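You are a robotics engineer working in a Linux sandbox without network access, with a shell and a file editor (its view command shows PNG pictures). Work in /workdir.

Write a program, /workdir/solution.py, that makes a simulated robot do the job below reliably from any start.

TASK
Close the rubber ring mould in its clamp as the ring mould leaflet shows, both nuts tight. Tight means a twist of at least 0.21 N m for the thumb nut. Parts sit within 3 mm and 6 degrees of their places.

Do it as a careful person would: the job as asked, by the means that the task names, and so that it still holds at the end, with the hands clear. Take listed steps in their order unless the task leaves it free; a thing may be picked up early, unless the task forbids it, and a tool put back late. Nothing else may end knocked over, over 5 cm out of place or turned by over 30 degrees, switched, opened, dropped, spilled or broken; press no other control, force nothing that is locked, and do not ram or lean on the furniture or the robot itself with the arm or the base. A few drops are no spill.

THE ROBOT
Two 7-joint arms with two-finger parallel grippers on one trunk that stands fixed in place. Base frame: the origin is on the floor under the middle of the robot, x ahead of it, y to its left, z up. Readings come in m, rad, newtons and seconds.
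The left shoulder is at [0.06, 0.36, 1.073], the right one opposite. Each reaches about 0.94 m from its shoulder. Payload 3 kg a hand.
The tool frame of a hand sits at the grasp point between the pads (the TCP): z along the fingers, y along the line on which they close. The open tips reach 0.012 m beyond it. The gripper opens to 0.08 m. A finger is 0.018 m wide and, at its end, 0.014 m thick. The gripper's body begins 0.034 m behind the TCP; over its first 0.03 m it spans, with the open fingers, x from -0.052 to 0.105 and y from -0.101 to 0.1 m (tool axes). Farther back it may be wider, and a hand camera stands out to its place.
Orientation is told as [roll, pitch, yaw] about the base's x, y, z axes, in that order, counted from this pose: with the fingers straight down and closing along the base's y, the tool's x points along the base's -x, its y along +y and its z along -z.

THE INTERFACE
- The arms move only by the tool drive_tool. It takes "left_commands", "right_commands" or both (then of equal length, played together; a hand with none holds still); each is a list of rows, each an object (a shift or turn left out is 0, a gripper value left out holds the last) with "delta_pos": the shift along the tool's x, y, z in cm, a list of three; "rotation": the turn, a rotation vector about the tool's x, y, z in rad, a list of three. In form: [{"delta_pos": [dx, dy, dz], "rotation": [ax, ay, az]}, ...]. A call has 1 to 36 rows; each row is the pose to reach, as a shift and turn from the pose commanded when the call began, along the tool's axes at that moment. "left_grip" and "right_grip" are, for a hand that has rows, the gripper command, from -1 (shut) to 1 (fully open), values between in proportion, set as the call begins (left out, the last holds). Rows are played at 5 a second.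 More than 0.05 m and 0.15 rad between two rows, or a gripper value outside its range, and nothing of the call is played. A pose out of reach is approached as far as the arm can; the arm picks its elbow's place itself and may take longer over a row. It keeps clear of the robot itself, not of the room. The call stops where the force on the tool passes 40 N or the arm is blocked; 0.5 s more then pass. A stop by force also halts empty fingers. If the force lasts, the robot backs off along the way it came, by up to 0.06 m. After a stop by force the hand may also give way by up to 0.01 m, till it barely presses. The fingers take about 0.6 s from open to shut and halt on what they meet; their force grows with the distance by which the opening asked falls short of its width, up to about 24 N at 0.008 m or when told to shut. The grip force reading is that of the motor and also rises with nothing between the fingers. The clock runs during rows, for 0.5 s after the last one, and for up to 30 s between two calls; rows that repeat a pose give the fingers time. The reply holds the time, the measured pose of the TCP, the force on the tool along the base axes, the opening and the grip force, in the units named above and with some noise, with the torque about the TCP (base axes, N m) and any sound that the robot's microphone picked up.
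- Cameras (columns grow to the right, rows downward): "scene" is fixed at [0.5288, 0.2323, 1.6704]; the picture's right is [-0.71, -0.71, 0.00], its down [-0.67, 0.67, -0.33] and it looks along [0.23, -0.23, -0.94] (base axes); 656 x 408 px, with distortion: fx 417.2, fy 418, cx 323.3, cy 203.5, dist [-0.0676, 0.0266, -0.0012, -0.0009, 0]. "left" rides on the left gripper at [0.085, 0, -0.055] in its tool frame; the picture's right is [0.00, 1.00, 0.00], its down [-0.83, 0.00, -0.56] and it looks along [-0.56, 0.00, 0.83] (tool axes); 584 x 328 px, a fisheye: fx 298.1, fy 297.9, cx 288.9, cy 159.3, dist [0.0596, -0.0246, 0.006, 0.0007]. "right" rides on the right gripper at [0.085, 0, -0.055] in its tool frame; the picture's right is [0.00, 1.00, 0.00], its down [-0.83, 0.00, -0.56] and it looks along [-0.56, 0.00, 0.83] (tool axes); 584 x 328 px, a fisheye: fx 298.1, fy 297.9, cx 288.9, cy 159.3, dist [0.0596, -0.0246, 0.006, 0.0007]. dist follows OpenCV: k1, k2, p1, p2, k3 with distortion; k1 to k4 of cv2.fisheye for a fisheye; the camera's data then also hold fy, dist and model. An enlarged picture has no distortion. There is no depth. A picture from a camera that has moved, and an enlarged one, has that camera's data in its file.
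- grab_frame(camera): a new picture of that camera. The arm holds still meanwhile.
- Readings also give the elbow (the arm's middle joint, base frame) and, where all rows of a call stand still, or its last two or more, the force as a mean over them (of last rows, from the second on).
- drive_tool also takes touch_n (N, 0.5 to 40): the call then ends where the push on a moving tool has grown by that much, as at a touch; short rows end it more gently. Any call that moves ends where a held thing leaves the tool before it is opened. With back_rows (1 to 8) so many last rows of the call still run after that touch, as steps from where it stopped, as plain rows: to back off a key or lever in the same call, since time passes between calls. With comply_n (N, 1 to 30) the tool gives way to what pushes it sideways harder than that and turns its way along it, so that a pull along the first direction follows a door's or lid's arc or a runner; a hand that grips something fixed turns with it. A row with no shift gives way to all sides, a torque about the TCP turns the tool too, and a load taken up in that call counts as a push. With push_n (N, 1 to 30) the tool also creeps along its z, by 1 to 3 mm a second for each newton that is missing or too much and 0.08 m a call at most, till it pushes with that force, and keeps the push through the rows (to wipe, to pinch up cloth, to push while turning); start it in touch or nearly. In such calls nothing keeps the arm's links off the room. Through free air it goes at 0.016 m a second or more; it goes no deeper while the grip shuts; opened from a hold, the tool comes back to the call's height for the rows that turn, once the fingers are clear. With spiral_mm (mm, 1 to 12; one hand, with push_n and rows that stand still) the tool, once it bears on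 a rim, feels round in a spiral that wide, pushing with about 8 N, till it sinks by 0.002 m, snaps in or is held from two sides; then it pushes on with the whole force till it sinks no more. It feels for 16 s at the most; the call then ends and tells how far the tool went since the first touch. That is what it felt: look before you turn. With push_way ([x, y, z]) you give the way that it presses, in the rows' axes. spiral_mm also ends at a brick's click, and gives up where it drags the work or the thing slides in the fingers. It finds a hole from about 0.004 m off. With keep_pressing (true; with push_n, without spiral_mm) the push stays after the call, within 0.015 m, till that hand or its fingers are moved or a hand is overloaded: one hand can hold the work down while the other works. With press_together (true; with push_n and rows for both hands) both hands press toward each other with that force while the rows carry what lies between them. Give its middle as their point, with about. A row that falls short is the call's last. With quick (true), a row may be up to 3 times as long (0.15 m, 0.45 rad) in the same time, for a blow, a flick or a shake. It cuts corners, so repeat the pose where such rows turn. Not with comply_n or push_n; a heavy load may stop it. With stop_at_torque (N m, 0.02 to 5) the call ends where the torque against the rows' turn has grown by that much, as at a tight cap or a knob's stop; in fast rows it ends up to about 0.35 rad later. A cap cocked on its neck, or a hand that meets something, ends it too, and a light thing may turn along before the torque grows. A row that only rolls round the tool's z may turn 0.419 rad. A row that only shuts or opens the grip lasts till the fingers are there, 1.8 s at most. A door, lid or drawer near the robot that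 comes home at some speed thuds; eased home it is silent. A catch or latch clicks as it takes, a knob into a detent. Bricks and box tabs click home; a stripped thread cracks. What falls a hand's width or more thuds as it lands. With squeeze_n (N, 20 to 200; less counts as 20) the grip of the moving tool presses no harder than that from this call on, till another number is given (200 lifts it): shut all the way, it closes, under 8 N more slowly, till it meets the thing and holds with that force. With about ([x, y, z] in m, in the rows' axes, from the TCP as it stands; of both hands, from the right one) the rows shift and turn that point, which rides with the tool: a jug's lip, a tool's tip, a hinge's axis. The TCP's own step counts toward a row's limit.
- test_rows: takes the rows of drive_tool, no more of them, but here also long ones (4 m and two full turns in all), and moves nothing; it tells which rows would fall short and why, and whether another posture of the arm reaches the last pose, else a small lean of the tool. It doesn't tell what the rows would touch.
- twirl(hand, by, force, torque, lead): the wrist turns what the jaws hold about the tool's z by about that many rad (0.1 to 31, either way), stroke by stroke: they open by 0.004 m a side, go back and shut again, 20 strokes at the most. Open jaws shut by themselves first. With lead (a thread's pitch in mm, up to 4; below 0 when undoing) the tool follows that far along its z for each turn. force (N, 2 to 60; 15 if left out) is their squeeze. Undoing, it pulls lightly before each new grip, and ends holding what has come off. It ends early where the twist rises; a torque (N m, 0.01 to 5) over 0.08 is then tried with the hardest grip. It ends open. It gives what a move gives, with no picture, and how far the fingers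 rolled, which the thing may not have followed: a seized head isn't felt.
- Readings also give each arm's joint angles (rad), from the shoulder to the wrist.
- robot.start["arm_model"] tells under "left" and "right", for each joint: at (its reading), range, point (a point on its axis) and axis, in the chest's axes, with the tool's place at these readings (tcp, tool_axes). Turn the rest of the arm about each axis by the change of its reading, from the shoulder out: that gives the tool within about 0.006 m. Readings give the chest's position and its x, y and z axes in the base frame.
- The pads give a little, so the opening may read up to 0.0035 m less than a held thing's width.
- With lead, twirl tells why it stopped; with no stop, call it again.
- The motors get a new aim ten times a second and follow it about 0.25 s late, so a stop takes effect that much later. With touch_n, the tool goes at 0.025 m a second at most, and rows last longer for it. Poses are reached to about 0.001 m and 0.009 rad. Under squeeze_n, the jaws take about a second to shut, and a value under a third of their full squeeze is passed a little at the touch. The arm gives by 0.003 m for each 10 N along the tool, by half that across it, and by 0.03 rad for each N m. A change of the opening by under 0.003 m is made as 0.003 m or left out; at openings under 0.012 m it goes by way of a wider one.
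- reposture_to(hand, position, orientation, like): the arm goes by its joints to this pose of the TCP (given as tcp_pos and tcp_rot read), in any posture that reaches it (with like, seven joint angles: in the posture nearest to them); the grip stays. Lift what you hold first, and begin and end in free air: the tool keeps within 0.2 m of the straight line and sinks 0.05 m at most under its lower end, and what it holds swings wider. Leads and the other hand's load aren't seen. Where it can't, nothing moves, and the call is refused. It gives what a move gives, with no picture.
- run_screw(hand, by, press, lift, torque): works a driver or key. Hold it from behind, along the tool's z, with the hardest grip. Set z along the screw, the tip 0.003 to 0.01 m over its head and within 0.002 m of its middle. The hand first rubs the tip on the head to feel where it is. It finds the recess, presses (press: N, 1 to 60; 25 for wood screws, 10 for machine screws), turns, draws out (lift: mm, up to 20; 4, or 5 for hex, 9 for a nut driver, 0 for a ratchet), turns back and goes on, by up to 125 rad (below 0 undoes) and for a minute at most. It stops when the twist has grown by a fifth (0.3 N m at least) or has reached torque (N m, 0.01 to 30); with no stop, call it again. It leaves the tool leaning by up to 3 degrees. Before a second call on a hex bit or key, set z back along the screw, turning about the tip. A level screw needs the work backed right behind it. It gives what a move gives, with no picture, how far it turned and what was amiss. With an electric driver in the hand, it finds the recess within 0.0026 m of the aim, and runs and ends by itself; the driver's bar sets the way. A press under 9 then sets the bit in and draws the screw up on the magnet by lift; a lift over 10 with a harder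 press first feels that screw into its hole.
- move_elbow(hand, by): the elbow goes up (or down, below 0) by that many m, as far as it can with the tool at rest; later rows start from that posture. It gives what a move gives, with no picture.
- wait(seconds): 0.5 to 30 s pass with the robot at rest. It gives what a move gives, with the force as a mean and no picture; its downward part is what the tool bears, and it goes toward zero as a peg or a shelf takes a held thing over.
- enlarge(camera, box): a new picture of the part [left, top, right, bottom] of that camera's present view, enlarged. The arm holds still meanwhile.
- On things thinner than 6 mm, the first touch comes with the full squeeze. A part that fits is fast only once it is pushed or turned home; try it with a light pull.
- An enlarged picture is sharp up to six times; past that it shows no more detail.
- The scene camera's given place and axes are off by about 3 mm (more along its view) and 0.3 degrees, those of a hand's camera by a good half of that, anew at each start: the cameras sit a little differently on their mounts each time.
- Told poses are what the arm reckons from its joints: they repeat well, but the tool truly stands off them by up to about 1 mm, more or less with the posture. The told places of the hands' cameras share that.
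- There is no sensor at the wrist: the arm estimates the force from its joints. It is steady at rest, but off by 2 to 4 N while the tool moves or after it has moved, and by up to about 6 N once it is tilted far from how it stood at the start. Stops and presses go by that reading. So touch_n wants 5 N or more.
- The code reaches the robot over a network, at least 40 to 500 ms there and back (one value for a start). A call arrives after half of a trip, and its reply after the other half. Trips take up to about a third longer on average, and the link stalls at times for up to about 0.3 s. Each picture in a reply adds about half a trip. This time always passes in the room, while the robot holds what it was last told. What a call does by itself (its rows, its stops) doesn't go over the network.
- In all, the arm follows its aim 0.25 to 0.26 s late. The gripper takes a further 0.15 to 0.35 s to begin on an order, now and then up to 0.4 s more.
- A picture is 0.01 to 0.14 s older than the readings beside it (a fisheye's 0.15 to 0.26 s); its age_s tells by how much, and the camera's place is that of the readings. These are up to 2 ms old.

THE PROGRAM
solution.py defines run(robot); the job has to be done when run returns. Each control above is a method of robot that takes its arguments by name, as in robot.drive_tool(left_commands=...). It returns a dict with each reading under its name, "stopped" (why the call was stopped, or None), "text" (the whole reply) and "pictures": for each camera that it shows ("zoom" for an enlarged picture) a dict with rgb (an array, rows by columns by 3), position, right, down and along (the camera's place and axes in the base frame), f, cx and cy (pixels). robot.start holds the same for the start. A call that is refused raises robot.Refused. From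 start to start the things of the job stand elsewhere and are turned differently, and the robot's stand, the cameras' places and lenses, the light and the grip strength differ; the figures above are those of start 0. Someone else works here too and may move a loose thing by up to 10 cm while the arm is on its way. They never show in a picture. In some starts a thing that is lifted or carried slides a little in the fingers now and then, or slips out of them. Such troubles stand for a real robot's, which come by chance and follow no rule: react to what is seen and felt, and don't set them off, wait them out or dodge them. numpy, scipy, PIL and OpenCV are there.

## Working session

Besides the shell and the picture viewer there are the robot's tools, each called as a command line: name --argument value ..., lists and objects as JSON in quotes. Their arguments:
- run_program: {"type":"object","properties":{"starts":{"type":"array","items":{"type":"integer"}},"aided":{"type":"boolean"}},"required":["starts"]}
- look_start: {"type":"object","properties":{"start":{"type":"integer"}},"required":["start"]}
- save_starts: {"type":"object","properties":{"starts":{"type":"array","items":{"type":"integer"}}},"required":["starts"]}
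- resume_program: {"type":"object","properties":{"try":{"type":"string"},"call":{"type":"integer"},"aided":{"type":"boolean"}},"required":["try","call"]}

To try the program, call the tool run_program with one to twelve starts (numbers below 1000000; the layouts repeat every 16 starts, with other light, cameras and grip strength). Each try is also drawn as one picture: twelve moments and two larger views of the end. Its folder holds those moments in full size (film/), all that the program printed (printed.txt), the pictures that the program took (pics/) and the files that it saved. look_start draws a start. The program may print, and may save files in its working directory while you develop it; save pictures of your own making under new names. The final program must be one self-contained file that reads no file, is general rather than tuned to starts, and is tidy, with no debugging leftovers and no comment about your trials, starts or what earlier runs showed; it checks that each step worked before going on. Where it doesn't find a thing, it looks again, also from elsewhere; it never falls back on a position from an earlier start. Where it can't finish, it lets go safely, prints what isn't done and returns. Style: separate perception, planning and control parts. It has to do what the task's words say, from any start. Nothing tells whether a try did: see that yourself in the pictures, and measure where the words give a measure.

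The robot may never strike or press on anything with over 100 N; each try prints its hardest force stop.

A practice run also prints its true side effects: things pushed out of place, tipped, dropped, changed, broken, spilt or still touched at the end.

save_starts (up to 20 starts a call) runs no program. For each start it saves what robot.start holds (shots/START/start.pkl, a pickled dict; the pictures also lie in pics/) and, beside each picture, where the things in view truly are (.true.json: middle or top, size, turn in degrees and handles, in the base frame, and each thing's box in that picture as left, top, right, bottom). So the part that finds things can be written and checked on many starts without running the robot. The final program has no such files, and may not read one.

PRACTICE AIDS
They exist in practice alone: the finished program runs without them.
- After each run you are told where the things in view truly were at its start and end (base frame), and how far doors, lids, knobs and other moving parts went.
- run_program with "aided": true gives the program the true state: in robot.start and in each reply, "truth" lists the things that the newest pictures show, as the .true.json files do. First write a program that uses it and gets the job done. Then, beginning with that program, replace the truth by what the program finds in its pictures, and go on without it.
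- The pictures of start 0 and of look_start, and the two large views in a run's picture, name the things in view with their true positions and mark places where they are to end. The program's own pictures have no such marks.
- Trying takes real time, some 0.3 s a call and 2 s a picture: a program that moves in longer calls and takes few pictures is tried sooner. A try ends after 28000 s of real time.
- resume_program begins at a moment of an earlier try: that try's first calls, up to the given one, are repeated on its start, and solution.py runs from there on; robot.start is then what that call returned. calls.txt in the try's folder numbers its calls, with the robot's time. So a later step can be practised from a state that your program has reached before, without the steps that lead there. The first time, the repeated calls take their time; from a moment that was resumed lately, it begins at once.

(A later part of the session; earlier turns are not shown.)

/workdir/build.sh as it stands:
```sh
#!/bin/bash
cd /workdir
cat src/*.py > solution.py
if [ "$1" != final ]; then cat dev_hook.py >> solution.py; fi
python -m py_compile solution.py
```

run_program --starts '[144,145,146,147,148,149,150,151]'

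```text
start 144: the program ran to its end; ended at 1137 s after 333 calls; force stops 0; side effects: none; picture: runs/050_start144/film.png
truly, at the start (base frame, m): mould clamp middle [0.764, 0.002, 0.776], turned -3.0 degrees; yellow mould half middle [0.642, 0.108, 0.748], turned 103.0 degrees; pink mould half middle [0.736, 0.148, 0.748], turned -25.0 degrees; pressure plate middle [0.606, -0.031, 0.744], turned -93.0 degrees; slim brass core middle [0.758, 0.222, 0.751], turned -47.0 degrees; stout brass core middle [0.607, 0.304, 0.751], turned -114.0 degrees; brass sprue bush middle [0.835, -0.176, 0.757], turned 112.0 degrees; thumb nut middle [0.83, -0.106, 0.747], turned -139.0 degrees; thumb nut middle [0.584, -0.17, 0.747], turned -52.0 degrees; black case middle [0.68, 0.31, 0.749], turned -94.0 degrees; white card box right front ear middle [0.633, 0.392, 0.741], turned to -0.0 degrees (shut 90.0, open 0.0); white card box right side middle [0.718, 0.392, 0.741], turned to 0.0 degrees (shut 90.0, open 0.0); orange case middle [0.77, 0.305, 0.749], turned -82.0 degrees; white card box inner wall middle [0.586, 0.5, 0.741], turned to 0.0 degrees (shut 90.0, open 0.0); white card box wall top middle [0.61, 0.5, 0.741], turned to -0.0 degrees (shut 90.0, open 0.0); white card box front wall middle [0.635, 0.5, 0.741], turned to -0.0 degrees (shut 90.0, open 0.0)
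truly, at the end (base frame, m): mould clamp middle [0.729, -0.057, 0.776], turned -2.0 degrees; yellow mould half middle [0.73, -0.058, 0.76], turned -2.0 degrees; pink mould half middle [0.73, -0.057, 0.776], turned -1.0 degrees; pressure plate middle [0.73, -0.057, 0.788], turned -1.0 degrees; slim brass core middle [0.713, -0.057, 0.771], turned -55.0 degrees; stout brass core middle [0.746, -0.058, 0.771], turned -102.0 degrees; brass sprue bush middle [0.73, -0.075, 0.789], turned 106.0 degrees; thumb nut middle [0.785, -0.059, 0.799], turned -170.0 degrees; thumb nut middle [0.674, -0.056, 0.799], turned -71.0 degrees; white card box inner wall middle [0.586, 0.5, 0.741], turned to 0.0 degrees (shut 90.0, open 0.0); white card box wall top middle [0.61, 0.5, 0.741], turned to -0.0 degrees (shut 90.0, open 0.0); white card box front wall middle [0.635, 0.5, 0.741], turned to -0.0 degrees (shut 90.0, open 0.0); white card box left front ear middle [0.633, 0.608, 0.741], turned to -0.0 degrees (shut 90.0, open 0.0); white card box right front ear middle [0.633, 0.392, 0.741], turned to -0.0 degrees (shut 90.0, open 0.0)
truly, parts that move: white card box right front ear turns from 90 (shut) to 0 (open) degrees: -0 at the start, -0 to -0 on the way, -0 at the end; white card box right side turns from 90 (shut) to 0 (open) degrees: 0 at the start, 0 to 0 on the way, 0 at the end; white card box inner wall turns from 90 (shut) to 0 (open) degrees: 0 at the start, 0 to 0 on the way, 0 at the end; white card box wall top turns from 90 (shut) to 0 (open) degrees: -0 at the start, -0 to -0 on the way, -0 at the end; white card box front wall turns from 90 (shut) to 0 (open) degrees: -0 at the start, -0 to -0 on the way, -0 at the end; white card box left front ear turns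 from 90 (shut) to 0 (open) degrees: -0 at the start, -0 to -0 on the way, -0 at the end; white card box right back ear turns from 90 (shut) to 0 (open) degrees: 0 at the start, 0 to 0 on the way, 0 at the end; white card box right lid wing turns from 90 (shut) to 0 (open) degrees: 0 at the start, 0 to 0 on the way, 0 at the end
Set back: the stout core is not where it was.
The mould is closed and both nuts are tight.

start 145: the program ran to its end; ended at 1012 s after 273 calls; force stops 1, the hardest at 40 N; side effects: none; picture: runs/050_start145/film.png
truly, at the start (base frame, m): mould clamp middle [0.663, 0.028, 0.776], turned 5.0 degrees; yellow mould half middle [0.503, 0.28, 0.748], turned 40.0 degrees; pink mould half middle [0.424, -0.088, 0.748], turned 105.0 degrees; pressure plate middle [0.469, 0.055, 0.744], turned -95.0 degrees; slim brass core middle [0.504, -0.087, 0.751], turned -56.0 degrees; stout brass core middle [0.625, 0.294, 0.751], turned 83.0 degrees; brass sprue bush middle [0.638, -0.107, 0.757], turned 61.0 degrees; thumb nut middle [0.513, 0.183, 0.747], turned -101.0 degrees; thumb nut middle [0.566, -0.069, 0.747], turned -145.0 degrees; bush block middle [0.67, 0.19, 0.75], turned -90.0 degrees; ring mould leaflet middle [0.906, 0.15, 0.873], turned -97.0 degrees; orange case middle [0.62, 0.355, 0.749], turned -82.0 degrees; black case middle [0.53, 0.36, 0.749], turned -94.0 degrees; white card box right back ear middle [0.651, 0.442, 0.741], turned to 0.0 degrees (shut 90.0, open 0.0); white card box right side middle [0.568, 0.442, 0.741], turned to 0.0 degrees (shut 90.0, open 0.0); white card box right lid wing middle [0.732, 0.452, 0.741], turned to 0.0 degrees (shut 90.0, open 0.0)
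truly, at the end (base frame, m): mould clamp middle [0.652, 0.025, 0.776], turned 4.0 degrees; yellow mould half middle [0.652, 0.025, 0.76], turned 4.0 degrees; pink mould half middle [0.653, 0.025, 0.776], turned 3.0 degrees; pressure plate middle [0.652, 0.025, 0.788], turned -175.0 degrees; slim brass core middle [0.636, 0.024, 0.771], turned -51.0 degrees; stout brass core middle [0.668, 0.026, 0.771], turned 86.0 degrees; brass sprue bush middle [0.654, 0.008, 0.789], turned 65.0 degrees; thumb nut middle [0.707, 0.029, 0.799], turned -177.0 degrees; thumb nut middle [0.596, 0.021, 0.799], turned -142.0 degrees; white card box inner wall middle [0.436, 0.55, 0.741], turned to 0.0 degrees (shut 90.0, open 0.0); white card box wall top middle [0.46, 0.55, 0.741], turned to -0.0 degrees (shut 90.0, open 0.0); white card box front wall middle [0.485, 0.55, 0.741], turned to -0.0 degrees (shut 90.0, open 0.0); white card box right front ear middle [0.483, 0.442, 0.741], turned to -0.0 degrees (shut 90.0, open 0.0); white card box left front ear middle [0.483, 0.658, 0.741], turned to -0.0 degrees (shut 90.0, open 0.0); black case middle [0.53, 0.36, 0.749], turned -94.0 degrees; white card box middle [0.568, 0.55, 0.741], turned -90.0 degrees
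truly, parts that move: white card box right back ear turns from 90 (shut) to 0 (open) degrees: 0 at the start, 0 to 0 on the way, 0 at the end; white card box right side turns from 90 (shut) to 0 (open) degrees: 0 at the start, 0 to 0 on the way, 0 at the end; white card box right lid wing turns from 90 (shut) to 0 (open) degrees: 0 at the start, 0 to 0 on the way, 0 at the end; white card box inner wall turns from 90 (shut) to 0 (open) degrees: 0 at the start, 0 to 0 on the way, 0 at the end; white card box wall top turns from 90 (shut) to 0 (open) degrees: -0 at the start, -0 to -0 on the way, -0 at the end; white card box front wall turns from 90 (shut) to 0 (open) degrees: -0 at the start, -0 to -0 on the way, -0 at the end; white card box right front ear turns from 90 (shut) to 0 (open) degrees: -0 at the start, -0 to -0 on the way, -0 at the end; white card box left front ear turns from 90 (shut) to 0 (open) degrees: -0 at the start, -0 to -0 on the way, -0 at the end
The mould is closed and both nuts are tight.

start 146: the program ran to its end; ended at 999 s after 276 calls; force stops 0; side effects: none; picture: runs/050_start146/film.png
truly, at the start (base frame, m): mould clamp middle [0.579, 0.036, 0.776], turned 106.0 degrees; yellow mould half middle [0.528, 0.251, 0.748], turned -147.0 degrees; pink mould half middle [0.561, -0.114, 0.748], turned 122.0 degrees; pressure plate middle [0.429, 0.04, 0.744], turned -86.0 degrees; slim brass core middle [0.694, 0.099, 0.751], turned -44.0 degrees; stout brass core middle [0.678, -0.107, 0.751], turned -40.0 degrees; brass sprue bush middle [0.689, 0.057, 0.757], turned -16.0 degrees; thumb nut middle [0.472, -0.084, 0.747], turned 164.0 degrees; thumb nut middle [0.445, 0.262, 0.747], turned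 -129.0 degrees; black case middle [0.53, 0.36, 0.749], turned -94.0 degrees; orange case middle [0.62, 0.355, 0.749], turned -82.0 degrees; white card box right front ear middle [0.483, 0.442, 0.741], turned to -0.0 degrees (shut 90.0, open 0.0); white card box right side middle [0.568, 0.442, 0.741], turned to 0.0 degrees (shut 90.0, open 0.0); bush block middle [0.67, 0.19, 0.75], turned -90.0 degrees; white card box right back ear middle [0.651, 0.442, 0.741], turned to 0.0 degrees (shut 90.0, open 0.0); white card box front wall middle [0.485, 0.55, 0.741], turned to -0.0 degrees (shut 90.0, open 0.0)
truly, at the end (base frame, m): mould clamp middle [0.577, 0.034, 0.776], turned 105.0 degrees; yellow mould half middle [0.578, 0.034, 0.76], turned 105.0 degrees; pink mould half middle [0.579, 0.035, 0.776], turned 105.0 degrees; pressure plate middle [0.578, 0.034, 0.788], turned -75.0 degrees; slim brass core middle [0.583, 0.018, 0.771], turned 2.0 degrees; stout brass core middle [0.575, 0.05, 0.771], turned -41.0 degrees; brass sprue bush middle [0.596, 0.039, 0.789], turned -16.0 degrees; thumb nut middle [0.592, -0.02, 0.799], turned 113.0 degrees; thumb nut middle [0.563, 0.088, 0.799], turned 159.0 degrees; white card box inner wall middle [0.436, 0.55, 0.741], turned to 0.0 degrees (shut 90.0, open 0.0); white card box wall top middle [0.46, 0.55, 0.741], turned to -0.0 degrees (shut 90.0, open 0.0); white card box front wall middle [0.485, 0.55, 0.741], turned to -0.0 degrees (shut 90.0, open 0.0); white card box right front ear middle [0.483, 0.442, 0.741], turned to -0.0 degrees (shut 90.0, open 0.0); white card box left front ear middle [0.483, 0.658, 0.741], turned to -0.0 degrees (shut 90.0, open 0.0); black case middle [0.53, 0.36, 0.749], turned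 -94.0 degrees; white card box middle [0.568, 0.55, 0.741], turned -90.0 degrees
truly, parts that move: white card box right front ear turns from 90 (shut) to 0 (open) degrees: -0 at the start, -0 to -0 on the way, -0 at the end; white card box right side turns from 90 (shut) to 0 (open) degrees: 0 at the start, 0 to 0 on the way, 0 at the end; white card box right back ear turns from 90 (shut) to 0 (open) degrees: 0 at the start, 0 to 0 on the way, 0 at the end; white card box front wall turns from 90 (shut) to 0 (open) degrees: -0 at the start, -0 to -0 on the way, -0 at the end; white card box inner wall turns from 90 (shut) to 0 (open) degrees: 0 at the start, 0 to 0 on the way, 0 at the end; white card box wall top turns from 90 (shut) to 0 (open) degrees: -0 at the start, -0 to -0 on the way, -0 at the end; white card box left front ear turns from 90 (shut) to 0 (open) degrees: -0 at the start, -0 to -0 on the way, -0 at the end; white card box right lid wing turns from 90 (shut) to 0 (open) degrees: 0 at the start, 0 to 0 on the way, 0 at the end
The mould is closed and both nuts are tight.

start 147: the program ran to its end; ended at 1231 s after 382 calls; force stops 0; side effects: none; picture: runs/050_start147/film.png
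truly, at the start (base frame, m): mould clamp middle [0.559, -0.043, 0.776], turned 38.0 degrees; yellow mould half middle [0.479, 0.184, 0.748], turned -167.0 degrees; pink mould half middle [0.632, -0.213, 0.748], turned 62.0 degrees; pressure plate middle [0.608, 0.179, 0.744], turned 179.0 degrees; slim brass core middle [0.396, -0.037, 0.751], turned -170.0 degrees; stout brass core middle [0.689, -0.122, 0.751], turned 23.0 degrees; brass sprue bush middle [0.703, -0.001, 0.757], turned 166.0 degrees; thumb nut middle [0.564, 0.09, 0.747], turned 109.0 degrees; thumb nut middle [0.519, -0.217, 0.747], turned 164.0 degrees; bush block middle [0.67, 0.09, 0.75], turned -90.0 degrees; orange case middle [0.62, 0.255, 0.749], turned -82.0 degrees; black case middle [0.53, 0.26, 0.749], turned -94.0 degrees; white card box right side middle [0.568, 0.342, 0.741], turned to 0.0 degrees (shut 90.0, open 0.0); white card box right back ear middle [0.651, 0.342, 0.741], turned to 0.0 degrees (shut 90.0, open 0.0); white card box right front ear middle [0.483, 0.342, 0.741], turned to -0.0 degrees (shut 90.0, open 0.0); white card box right lid wing middle [0.732, 0.352, 0.741], turned to 0.0 degrees (shut 90.0, open 0.0)
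truly, at the end (base frame, m): mould clamp middle [0.558, -0.043, 0.776], turned 38.0 degrees; yellow mould half middle [0.559, -0.043, 0.76], turned 39.0 degrees; pink mould half middle [0.559, -0.043, 0.776], turned 39.0 degrees; pressure plate middle [0.558, -0.043, 0.788], turned 39.0 degrees; slim brass core middle [0.545, -0.054, 0.771], turned -174.0 degrees; stout brass core middle [0.571, -0.033, 0.771], turned 17.0 degrees; brass sprue bush middle [0.57, -0.056, 0.789], turned -115.0 degrees; thumb nut middle [0.514, -0.077, 0.799], turned 82.0 degrees; thumb nut middle [0.602, -0.008, 0.799], turned 133.0 degrees; white card box inner wall middle [0.436, 0.45, 0.741], turned to 0.0 degrees (shut 90.0, open 0.0); white card box wall top middle [0.46, 0.45, 0.741], turned to -0.0 degrees (shut 90.0, open 0.0); white card box front wall middle [0.485, 0.45, 0.741], turned to -0.0 degrees (shut 90.0, open 0.0); white card box left front ear middle [0.483, 0.558, 0.741], turned to -0.0 degrees (shut 90.0, open 0.0); white card box right front ear middle [0.483, 0.342, 0.741], turned to -0.0 degrees (shut 90.0, open 0.0); red case middle [0.53, 0.64, 0.749], turned -85.0 degrees; white card box middle [0.568, 0.45, 0.741], turned -90.0 degrees
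truly, parts that move: white card box right side turns from 90 (shut) to 0 (open) degrees: 0 at the start, 0 to 0 on the way, 0 at the end; white card box right back ear turns from 90 (shut) to 0 (open) degrees: 0 at the start, 0 to 0 on the way, 0 at the end; white card box right front ear turns from 90 (shut) to 0 (open) degrees: -0 at the start, -0 to -0 on the way, -0 at the end; white card box right lid wing turns from 90 (shut) to 0 (open) degrees: 0 at the start, 0 to 0 on the way, 0 at the end; white card box inner wall turns from 90 (shut) to 0 (open) degrees: 0 at the start, 0 to 0 on the way, 0 at the end; white card box wall top turns from 90 (shut) to 0 (open) degrees: -0 at the start, -0 to -0 on the way, -0 at the end; white card box front wall turns from 90 (shut) to 0 (open) degrees: -0 at the start, -0 to -0 on the way, -0 at the end; white card box left front ear turns from 90 (shut) to 0 (open) degrees: -0 at the start, -0 to -0 on the way, -0 at the end
Set back: the fingers did not close on the sprue bush.
The mould is closed and both nuts are tight.

start 148: the program ran to its end; ended at 1109 s after 364 calls; force stops 0; side effects: none; picture: runs/050_start148/film.png
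truly, at the start (base frame, m): mould clamp middle [0.729, 0.117, 0.776], turned 162.0 degrees; yellow mould half middle [0.507, 0.245, 0.748], turned -46.0 degrees; pink mould half middle [0.7, -0.009, 0.748], turned 68.0 degrees; pressure plate middle [0.554, 0.003, 0.744], turned -71.0 degrees; slim brass core middle [0.779, 0.254, 0.751], turned -33.0 degrees; stout brass core middle [0.817, 0.241, 0.751], turned 173.0 degrees; brass sprue bush middle [0.527, 0.129, 0.757], turned -31.0 degrees; thumb nut middle [0.469, -0.045, 0.747], turned -11.0 degrees; thumb nut middle [0.508, -0.107, 0.747], turned 20.0 degrees; black case middle [0.58, 0.41, 0.749], turned -94.0 degrees; white card box right front ear middle [0.533, 0.492, 0.741], turned to -0.0 degrees (shut 90.0, open 0.0); orange case middle [0.67, 0.405, 0.749], turned -82.0 degrees; bush block middle [0.72, 0.24, 0.75], turned -90.0 degrees; white card box right side middle [0.618, 0.492, 0.741], turned to 0.0 degrees (shut 90.0, open 0.0); white card box right back ear middle [0.701, 0.492, 0.741], turned to 0.0 degrees (shut 90.0, open 0.0); white card box inner wall middle [0.486, 0.6, 0.741], turned to 0.0 degrees (shut 90.0, open 0.0)
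truly, at the end (base frame, m): mould clamp middle [0.729, 0.116, 0.776], turned 162.0 degrees; yellow mould half middle [0.729, 0.115, 0.76], turned 162.0 degrees; pink mould half middle [0.728, 0.115, 0.776], turned 161.0 degrees; pressure plate middle [0.729, 0.116, 0.788], turned -18.0 degrees; slim brass core middle [0.745, 0.109, 0.771], turned -30.0 degrees; stout brass core middle [0.714, 0.12, 0.771], turned 172.0 degrees; brass sprue bush middle [0.735, 0.131, 0.789], turned -35.0 degrees; thumb nut middle [0.676, 0.133, 0.799], turned -55.0 degrees; thumb nut middle [0.782, 0.098, 0.799], turned -44.0 degrees; white card box inner wall middle [0.486, 0.6, 0.741], turned to 0.0 degrees (shut 90.0, open 0.0); white card box right front ear middle [0.533, 0.492, 0.741], turned to -0.0 degrees (shut 90.0, open 0.0); white card box wall top middle [0.51, 0.6, 0.741], turned to -0.0 degrees (shut 90.0, open 0.0); white card box front wall middle [0.535, 0.6, 0.741], turned to -0.0 degrees (shut 90.0, open 0.0); black case middle [0.58, 0.41, 0.749], turned -94.0 degrees; white card box right side middle [0.618, 0.492, 0.741], turned to 0.0 degrees (shut 90.0, open 0.0); white card box left front ear middle [0.533, 0.708, 0.741], turned to -0.0 degrees (shut 90.0, open 0.0)
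truly, parts that move: white card box right front ear turns from 90 (shut) to 0 (open) degrees: -0 at the start, -0 to -0 on the way, -0 at the end; white card box right side turns from 90 (shut) to 0 (open) degrees: 0 at the start, 0 to 0 on the way, 0 at the end; white card box right back ear turns from 90 (shut) to 0 (open) degrees: 0 at the start, 0 to 0 on the way, 0 at the end; white card box inner wall turns from 90 (shut) to 0 (open) degrees: 0 at the start, 0 to 0 on the way, 0 at the end; white card box wall top turns from 90 (shut) to 0 (open) degrees: -0 at the start, -0 to -0 on the way, -0 at the end; white card box front wall turns from 90 (shut) to 0 (open) degrees: -0 at the start, -0 to -0 on the way, -0 at the end; white card box left front ear turns from 90 (shut) to 0 (open) degrees: -0 at the start, -0 to -0 on the way, -0 at the end; white card box right lid wing turns from 90 (shut) to 0 (open) degrees: 0 at the start, 0 to 0 on the way, 0 at the end
Set back: the views of the pressure plate do not agree.
Set back: the yellow mould half does not go home.
The mould is closed and both nuts are tight.

start 149: the program ran to its end; ended at 1163 s after 336 calls; force stops 0; side effects: none; picture: runs/050_start149/film.png
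truly, at the start (base frame, m): mould clamp middle [0.743, -0.032, 0.776], turned 165.0 degrees; yellow mould half middle [0.675, 0.309, 0.748], turned -71.0 degrees; pink mould half middle [0.706, 0.101, 0.748], turned 86.0 degrees; pressure plate middle [0.568, 0.151, 0.744], turned -78.0 degrees; slim brass core middle [0.747, 0.318, 0.751], turned -178.0 degrees; stout brass core middle [0.902, 0.154, 0.751], turned 166.0 degrees; brass sprue bush middle [0.642, 0.185, 0.757], turned -60.0 degrees; thumb nut middle [0.75, 0.214, 0.747], turned 41.0 degrees; thumb nut middle [0.6, -0.105, 0.747], turned 52.0 degrees; black case middle [0.68, 0.41, 0.749], turned -94.0 degrees; orange case middle [0.77, 0.405, 0.749], turned -82.0 degrees; bush block middle [0.82, 0.24, 0.75], turned -90.0 degrees; white card box right front ear middle [0.633, 0.492, 0.741], turned to -0.0 degrees (shut 90.0, open 0.0); white card box right side middle [0.718, 0.492, 0.741], turned to 0.0 degrees (shut 90.0, open 0.0); white card box right back ear middle [0.801, 0.492, 0.741], turned to 0.0 degrees (shut 90.0, open 0.0); white card box wall top middle [0.61, 0.6, 0.741], turned to -0.0 degrees (shut 90.0, open 0.0)
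truly, at the end (base frame, m): mould clamp middle [0.69, -0.036, 0.776], turned 164.0 degrees; yellow mould half middle [0.69, -0.036, 0.76], turned 164.0 degrees; pink mould half middle [0.69, -0.036, 0.776], turned 164.0 degrees; pressure plate middle [0.691, -0.036, 0.788], turned -16.0 degrees; slim brass core middle [0.706, -0.041, 0.771], turned -176.0 degrees; stout brass core middle [0.675, -0.032, 0.771], turned -162.0 degrees; brass sprue bush middle [0.695, -0.02, 0.789], turned -61.0 degrees; thumb nut middle [0.636, -0.021, 0.799], turned -4.0 degrees; thumb nut middle [0.744, -0.052, 0.799], turned -21.0 degrees; white card box inner wall middle [0.586, 0.6, 0.741], turned to 0.0 degrees (shut 90.0, open 0.0); white card box wall top middle [0.61, 0.6, 0.741], turned to -0.0 degrees (shut 90.0, open 0.0); white card box right front ear middle [0.633, 0.492, 0.741], turned to -0.0 degrees (shut 90.0, open 0.0); white card box front wall middle [0.635, 0.6, 0.741], turned to -0.0 degrees (shut 90.0, open 0.0)
truly, parts that move: white card box right front ear turns from 90 (shut) to 0 (open) degrees: -0 at the start, -0 to -0 on the way, -0 at the end; white card box right side turns from 90 (shut) to 0 (open) degrees: 0 at the start, 0 to 0 on the way, 0 at the end; white card box right back ear turns from 90 (shut) to 0 (open) degrees: 0 at the start, 0 to 0 on the way, 0 at the end; white card box wall top turns from 90 (shut) to 0 (open) degrees: -0 at the start, -0 to -0 on the way, -0 at the end; white card box inner wall turns from 90 (shut) to 0 (open) degrees: 0 at the start, 0 to 0 on the way, 0 at the end; white card box front wall turns from 90 (shut) to 0 (open) degrees: -0 at the start, -0 to -0 on the way, -0 at the end; white card box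 right lid wing turns from 90 (shut) to 0 (open) degrees: 0 at the start, 0 to 0 on the way, 0 at the end
Set back: the yellow mould half is not where it was.
The mould is closed and both nuts are tight.

start 150: the program ran to its end; ended at 1157 s after 344 calls; force stops 3, the hardest at 40 N; side effects: none; picture: runs/050_start150/film.png
truly, at the start (base frame, m): mould clamp middle [0.759, -0.02, 0.776], turned -164.0 degrees; yellow mould half middle [0.795, -0.171, 0.748], turned -78.0 degrees; pink mould half middle [0.602, -0.073, 0.748], turned 81.0 degrees; pressure plate middle [0.513, -0.064, 0.744], turned 102.0 degrees; slim brass core middle [0.578, 0.089, 0.751], turned 96.0 degrees; stout brass core middle [0.642, 0.057, 0.751], turned 145.0 degrees; brass sprue bush middle [0.87, 0.13, 0.757], turned -90.0 degrees; thumb nut middle [0.711, -0.238, 0.747], turned -47.0 degrees; thumb nut middle [0.545, -0.212, 0.747], turned -30.0 degrees; black case middle [0.63, 0.26, 0.749], turned -94.0 degrees; orange case middle [0.72, 0.255, 0.749], turned -82.0 degrees; white card box right front ear middle [0.583, 0.342, 0.741], turned to -0.0 degrees (shut 90.0, open 0.0); bush block middle [0.77, 0.09, 0.75], turned -90.0 degrees; white card box right side middle [0.668, 0.342, 0.741], turned to 0.0 degrees (shut 90.0, open 0.0); white card box right back ear middle [0.751, 0.342, 0.741], turned to 0.0 degrees (shut 90.0, open 0.0)
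truly, at the end (base frame, m): mould clamp middle [0.734, -0.049, 0.776], turned 163.0 degrees; yellow mould half middle [0.734, -0.048, 0.76], turned 163.0 degrees; pink mould half middle [0.734, -0.047, 0.776], turned 162.0 degrees; pressure plate middle [0.734, -0.048, 0.788], turned 162.0 degrees; slim brass core middle [0.75, -0.053, 0.771], turned 94.0 degrees; stout brass core middle [0.719, -0.043, 0.771], turned 144.0 degrees; brass sprue bush middle [0.74, -0.031, 0.79], turned -92.0 degrees; thumb nut middle [0.681, -0.032, 0.799], turned -91.0 degrees; thumb nut middle [0.788, -0.065, 0.799], turned -88.0 degrees; white card box inner wall middle [0.536, 0.45, 0.741], turned to 0.0 degrees (shut 90.0, open 0.0); white card box wall top middle [0.56, 0.45, 0.741], turned to -0.0 degrees (shut 90.0, open 0.0); white card box front wall middle [0.585, 0.45, 0.741], turned to -0.0 degrees (shut 90.0, open 0.0); white card box left front ear middle [0.583, 0.558, 0.741], turned to -0.0 degrees (shut 90.0, open 0.0); white card box right front ear middle [0.583, 0.342, 0.741], turned to -0.0 degrees (shut 90.0, open 0.0); red case middle [0.63, 0.64, 0.749], turned -85.0 degrees; white card box middle [0.668, 0.45, 0.741], turned -90.0 degrees
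truly, parts that move: white card box right front ear turns from 90 (shut) to 0 (open) degrees: -0 at the start, -0 to -0 on the way, -0 at the end; white card box right side turns from 90 (shut) to 0 (open) degrees: 0 at the start, 0 to 0 on the way, 0 at the end; white card box right back ear turns from 90 (shut) to 0 (open) degrees: 0 at the start, 0 to 0 on the way, 0 at the end; white card box inner wall turns from 90 (shut) to 0 (open) degrees: 0 at the start, 0 to 0 on the way, 0 at the end; white card box wall top turns from 90 (shut) to 0 (open) degrees: -0 at the start, -0 to -0 on the way, -0 at the end; white card box front wall turns from 90 (shut) to 0 (open) degrees: -0 at the start, -0 to -0 on the way, -0 at the end; white card box left front ear turns from 90 (shut) to 0 (open) degrees: -0 at the start, -0 to -0 on the way, -0 at the end; white card box right lid wing turns from 90 (shut) to 0 (open) degrees: 0 at the start, 0 to 0 on the way, 0 at the end
Set back: the right hand met something on its way.
Set back: the right hand met something on its way.
Set back: the right hand met something on its way.
The mould is closed and both nuts are tight.

start 151: the program ran to its end; ended at 1132 s after 314 calls; force stops 0; side effects: none; picture: runs/050_start151/film.png
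truly, at the start (base frame, m): mould clamp middle [0.688, 0.02, 0.776], turned -165.0 degrees; yellow mould half middle [0.543, -0.004, 0.748], turned 15.0 degrees; pink mould half middle [0.62, -0.116, 0.748], turned -41.0 degrees; pressure plate middle [0.475, 0.147, 0.744], turned -81.0 degrees; slim brass core middle [0.458, 0.262, 0.751], turned -91.0 degrees; stout brass core middle [0.543, -0.119, 0.751], turned 146.0 degrees; brass sprue bush middle [0.71, 0.205, 0.757], turned 140.0 degrees; thumb nut middle [0.471, -0.135, 0.747], turned -5.0 degrees; thumb nut middle [0.745, -0.182, 0.747], turned 157.0 degrees; black case middle [0.53, 0.31, 0.749], turned -94.0 degrees; orange case middle [0.62, 0.305, 0.749], turned -82.0 degrees; bush block middle [0.67, 0.14, 0.75], turned -90.0 degrees; white card box right side middle [0.568, 0.392, 0.741], turned to 0.0 degrees (shut 90.0, open 0.0); white card box right front ear middle [0.483, 0.392, 0.741], turned to -0.0 degrees (shut 90.0, open 0.0); white card box right back ear middle [0.651, 0.392, 0.741], turned to 0.0 degrees (shut 90.0, open 0.0); white card box right lid wing middle [0.732, 0.402, 0.741], turned to 0.0 degrees (shut 90.0, open 0.0)
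truly, at the end (base frame, m): mould clamp middle [0.688, 0.02, 0.776], turned -165.0 degrees; yellow mould half middle [0.688, 0.02, 0.76], turned -165.0 degrees; pink mould half middle [0.688, 0.019, 0.776], turned -165.0 degrees; pressure plate middle [0.688, 0.021, 0.788], turned -165.0 degrees; slim brass core middle [0.704, 0.024, 0.771], turned -89.0 degrees; stout brass core middle [0.673, 0.015, 0.771], turned 160.0 degrees; brass sprue bush middle [0.684, 0.036, 0.789], turned 140.0 degrees; thumb nut middle [0.633, 0.006, 0.799], turned -56.0 degrees; thumb nut middle [0.742, 0.034, 0.799], turned 142.0 degrees; white card box inner wall middle [0.436, 0.5, 0.741], turned to 0.0 degrees (shut 90.0, open 0.0); white card box wall top middle [0.46, 0.5, 0.741], turned to -0.0 degrees (shut 90.0, open 0.0); white card box front wall middle [0.485, 0.5, 0.741], turned to -0.0 degrees (shut 90.0, open 0.0); white card box right front ear middle [0.483, 0.392, 0.741], turned to -0.0 degrees (shut 90.0, open 0.0); white card box left front ear middle [0.483, 0.608, 0.741], turned to -0.0 degrees (shut 90.0, open 0.0); white card box middle [0.568, 0.5, 0.741], turned -90.0 degrees; white card box right side middle [0.568, 0.392, 0.741], turned to 0.0 degrees (shut 90.0, open 0.0)
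truly, parts that move: white card box right side turns from 90 (shut) to 0 (open) degrees: 0 at the start, 0 to 0 on the way, 0 at the end; white card box right front ear turns from 90 (shut) to 0 (open) degrees: -0 at the start, -0 to -0 on the way, -0 at the end; white card box right back ear turns from 90 (shut) to 0 (open) degrees: 0 at the start, 0 to 0 on the way, 0 at the end; white card box right lid wing turns from 90 (shut) to 0 (open) degrees: 0 at the start, 0 to 0 on the way, 0 at the end; white card box inner wall turns from 90 (shut) to 0 (open) degrees: 0 at the start, 0 to 0 on the way, 0 at the end; white card box wall top turns from 90 (shut) to 0 (open) degrees: -0 at the start, -0 to -0 on the way, -0 at the end; white card box front wall turns from 90 (shut) to 0 (open) degrees: -0 at the start, -0 to -0 on the way, -0 at the end; white card box left front ear turns from 90 (shut) to 0 (open) degrees: -0 at the start, -0 to -0 on the way, -0 at the end
Set back: the part slipped out of the fingers.
The mould is closed and both nuts are tight.
```

```bash
cd /workdir && ls runs/050_start150 && head -c 1500 runs/050_start150/calls.txt; echo; grep -n -i "stop\|force" runs/050_start150/calls.txt | cut -c1-250 | head -40; ls runs/050_start150/pics | head -100 | tr '\n' ' '
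```

```text
calls.txt
film
film.png
pics
printed.txt
solution.py
1 3.4 s drive_tool
2 4.8 s reposture_to
3 7.0 s drive_tool
4 7.1 s enlarge
5 9.5 s drive_tool
6 9.6 s enlarge
7 13.4 s drive_tool
8 16.6 s drive_tool
9 16.6 s enlarge
10 19.0 s drive_tool
11 19.1 s enlarge
12 30.6 s drive_tool
13 34.8 s drive_tool
14 37.6 s drive_tool
15 39.8 s drive_tool
16 43.0 s drive_tool
17 43.0 s enlarge
18 47.1 s drive_tool
19 47.1 s enlarge
20 50.2 s drive_tool
21 50.2 s enlarge
22 53.3 s drive_tool
23 53.4 s enlarge
24 57.4 s drive_tool
25 57.4 s enlarge
26 65.5 s drive_tool
27 66.9 s reposture_to
28 74.7 s drive_tool
29 75.8 s drive_tool
30 75.9 s enlarge
31 79.9 s drive_tool
32 80.0 s enlarge
33 83.0 s drive_tool
34 83.1 s enlarge
35 86.1 s drive_tool
36 86.2 s enlarge
37 90.2 s drive_tool
38 90.2 s enlarge
39 97.6 s drive_tool
40 100.0 s reposture_to
41 104.6 s drive_tool
42 104.6 s enlarge
43 107.1 s drive_tool
44 108.5 s drive_tool
45 110.5 s drive_tool
46 114.3 s drive_tool
47 115.5 s drive_tool
48 117.0 s drive_tool
49 119.4 s drive_tool
50 120.6 s drive_tool
51 122.5 s drive_tool
52 127.0 s drive_tool
53 130.2 s drive_tool
54 130.2 s enlarge
55 132.7 s drive_tool
56 132.7 s enlarge
57 136.5 s drive_tool
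58 139.8 s drive_tool
59 139.9 s enlarge
60 142.3 s drive_tool
61 142.4 s enlarge
62 152.9 s drive_tool
63 157.3 s drive_tool
64 157.4 s enlarge
65 159.8 s drive_tool
66 161.2 s drive_tool
67 162.9 s drive_tool
68 164.5 s drive_tool
69 165.9 s drive_tool
70 168.1 s drive_tool
71 169.3 s drive_tool
72 171.2 s drive_tool
73 175.6 s drive_tool
74
000_left.json 000_left.png 000_right.json 000_right.png 000_scene.json 000_scene.png 005_zoom.json 005_zoom.png 007_zoom.json 007_zoom.png 011_zoom.json 011_zoom.png 014_zoom.json 014_zoom.png 023_zoom.json 023_zoom.png 025_zoom.json 025_zoom.png 028_zoom.json 028_zoom.png 030_zoom.json 030_zoom.png 033_zoom.json 033_zoom.png 040_zoom.json 040_zoom.png 043_zoom.json 043_zoom.png 045_zoom.json 045_zoom.png 048_zoom.json 048_zoom.png 050_zoom.json 050_zoom.png 056_zoom.json 056_zoom.png 071_zoom.json 071_zoom.png 073_zoom.json 073_zoom.png 077_zoom.json 077_zoom.png 079_zoom.json 079_zoom.png 083_zoom.json 083_zoom.png 096_zoom.json 096_zoom.png 099_zoom.json 099_zoom.png 102_zoom.json 102_zoom.png 105_zoom.json 105_zoom.png 109_zoom.json 109_zoom.png 122_zoom.json 122_zoom.png 124_zoom.json 124_zoom.png 128_zoom.json 128_zoom.png 130_zoom.json 130_zoom.png 134_zoom.json 134_zoom.png 146_zoom.json 146_zoom.png 148_zoom.json 148_zoom.png 152_zoom.json 152_zoom.png 154_zoom.json 154_zoom.png 159_zoom.json 159_zoom.png 161_zoom.json 161_zoom.png 168_zoom.json 168_zoom.png 170_zoom.json 170_zoom.png 174_zoom.json 174_zoom.png 180_zoom.json 180_zoom.png 185_zoom.json 185_zoom.png 187_zoom.json 187_zoom.png 193_zoom.json 193_zoom.png 196_zoom.json 196_zoom.png 200_zoom.json 200_zoom.png 205_zoom.json 205_zoom.png 208_zoom.json 208_zoom.png 
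```

View /workdir/runs/050_start150/film.png

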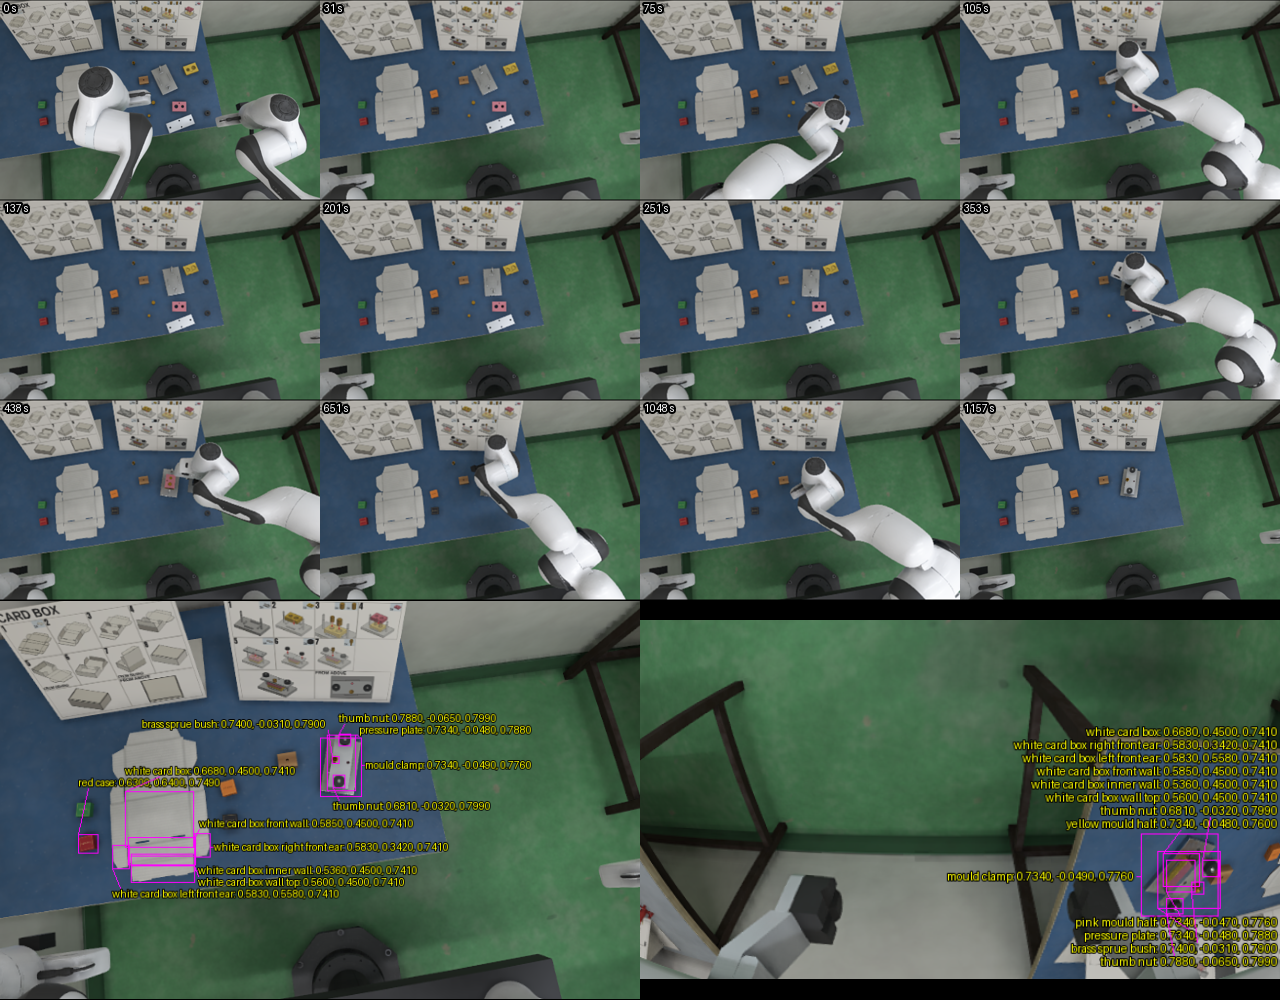

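```bash
cd /workdir && ./build.sh && sed -i 's/^CAP=900/CAP=100/' solution.py && grep -n "^CAP" solution.py; for d in runs/*; do if [ -f $d/log.txt ]; then grep -A12 " slide" $d/log.txt | grep -c "met something" | sed "s|^|$d |" | grep -v " 0$"; fi; done; cat lg.sh
```

```text
2558:CAP=100
runs/044_start102 2
#!/bin/bash
# usage: lg.sh run from-call [to-call]
awk -v a=$2 -v b=${3:-9999} '$1+0>=a && $1+0<=b && $1 ~ /^[0-9]+$/ || /Trouble|Lost|Error/' runs/$1/log.txt | sed "s/drive_tool //;s/ mould half//;s/'//g;s/  */ /g" | cut -c1-${W:-200}
```

run_program --starts '[150]' --aided true

```text
start 150: the program ran to its end; ended at 209 s after 101 calls; force stops 0; side effects: none; picture: runs/051_start150/film.png
truly, at the start (base frame, m): mould clamp middle [0.759, -0.02, 0.776], turned -164.0 degrees; yellow mould half middle [0.795, -0.171, 0.748], turned -78.0 degrees; pink mould half middle [0.602, -0.073, 0.748], turned 81.0 degrees; pressure plate middle [0.513, -0.064, 0.744], turned 102.0 degrees; slim brass core middle [0.578, 0.089, 0.751], turned 96.0 degrees; stout brass core middle [0.642, 0.057, 0.751], turned 145.0 degrees; brass sprue bush middle [0.87, 0.13, 0.757], turned -90.0 degrees; thumb nut middle [0.711, -0.238, 0.747], turned -47.0 degrees; thumb nut middle [0.545, -0.212, 0.747], turned -30.0 degrees; black case middle [0.63, 0.26, 0.749], turned -94.0 degrees; orange case middle [0.72, 0.255, 0.749], turned -82.0 degrees; white card box right front ear middle [0.583, 0.342, 0.741], turned to -0.0 degrees (shut 90.0, open 0.0); bush block middle [0.77, 0.09, 0.75], turned -90.0 degrees; white card box right side middle [0.668, 0.342, 0.741], turned to 0.0 degrees (shut 90.0, open 0.0); white card box right back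 ear middle [0.751, 0.342, 0.741], turned to 0.0 degrees (shut 90.0, open 0.0)
truly, at the end (base frame, m): mould clamp middle [0.736, -0.072, 0.776], turned -139.0 degrees; yellow mould half middle [0.736, -0.072, 0.76], turned -139.0 degrees; pink mould half middle [0.602, -0.073, 0.748], turned 81.0 degrees; pressure plate middle [0.513, -0.064, 0.744], turned 102.0 degrees; slim brass core middle [0.578, 0.089, 0.751], turned 96.0 degrees; stout brass core middle [0.724, -0.082, 0.771], turned 142.0 degrees; brass sprue bush middle [0.87, 0.13, 0.757], turned -90.0 degrees; thumb nut middle [0.711, -0.238, 0.747], turned -47.0 degrees; thumb nut middle [0.545, -0.212, 0.747], turned -30.0 degrees; bush block middle [0.77, 0.09, 0.75], turned -90.0 degrees; ring mould leaflet middle [1.027, -0.025, 0.873], turned -100.0 degrees; orange case middle [0.72, 0.255, 0.749], turned -82.0 degrees; black case middle [0.63, 0.26, 0.749], turned -94.0 degrees; white card box inner wall middle [0.536, 0.45, 0.741], turned to 0.0 degrees (shut 90.0, open 0.0); white card box wall top middle [0.56, 0.45, 0.741], turned to -0.0 degrees (shut 90.0, open 0.0); white card box left front ear middle [0.583, 0.558, 0.741], turned to -0.0 degrees (shut 90.0, open 0.0)
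truly, parts that move: white card box right front ear turns from 90 (shut) to 0 (open) degrees: -0 at the start, -0 to -0 on the way, -0 at the end; white card box right side turns from 90 (shut) to 0 (open) degrees: 0 at the start, 0 to 0 on the way, 0 at the end; white card box right back ear turns from 90 (shut) to 0 (open) degrees: 0 at the start, 0 to 0 on the way, 0 at the end; white card box inner wall turns from 90 (shut) to 0 (open) degrees: 0 at the start, 0 to 0 on the way, 0 at the end; white card box wall top turns from 90 (shut) to 0 (open) degrees: -0 at the start, -0 to -0 on the way, -0 at the end; white card box front wall turns from 90 (shut) to 0 (open) degrees: -0 at the start, -0 to -0 on the way, -0 at the end; white card box left front ear turns from 90 (shut) to 0 (open) degrees: -0 at the start, -0 to -0 on the way, -0 at the end; white card box right lid wing turns from 90 (shut) to 0 (open) degrees: 0 at the start, 0 to 0 on the way, 0 at the end
101 EXC KeyboardInterrupt('cap')
```

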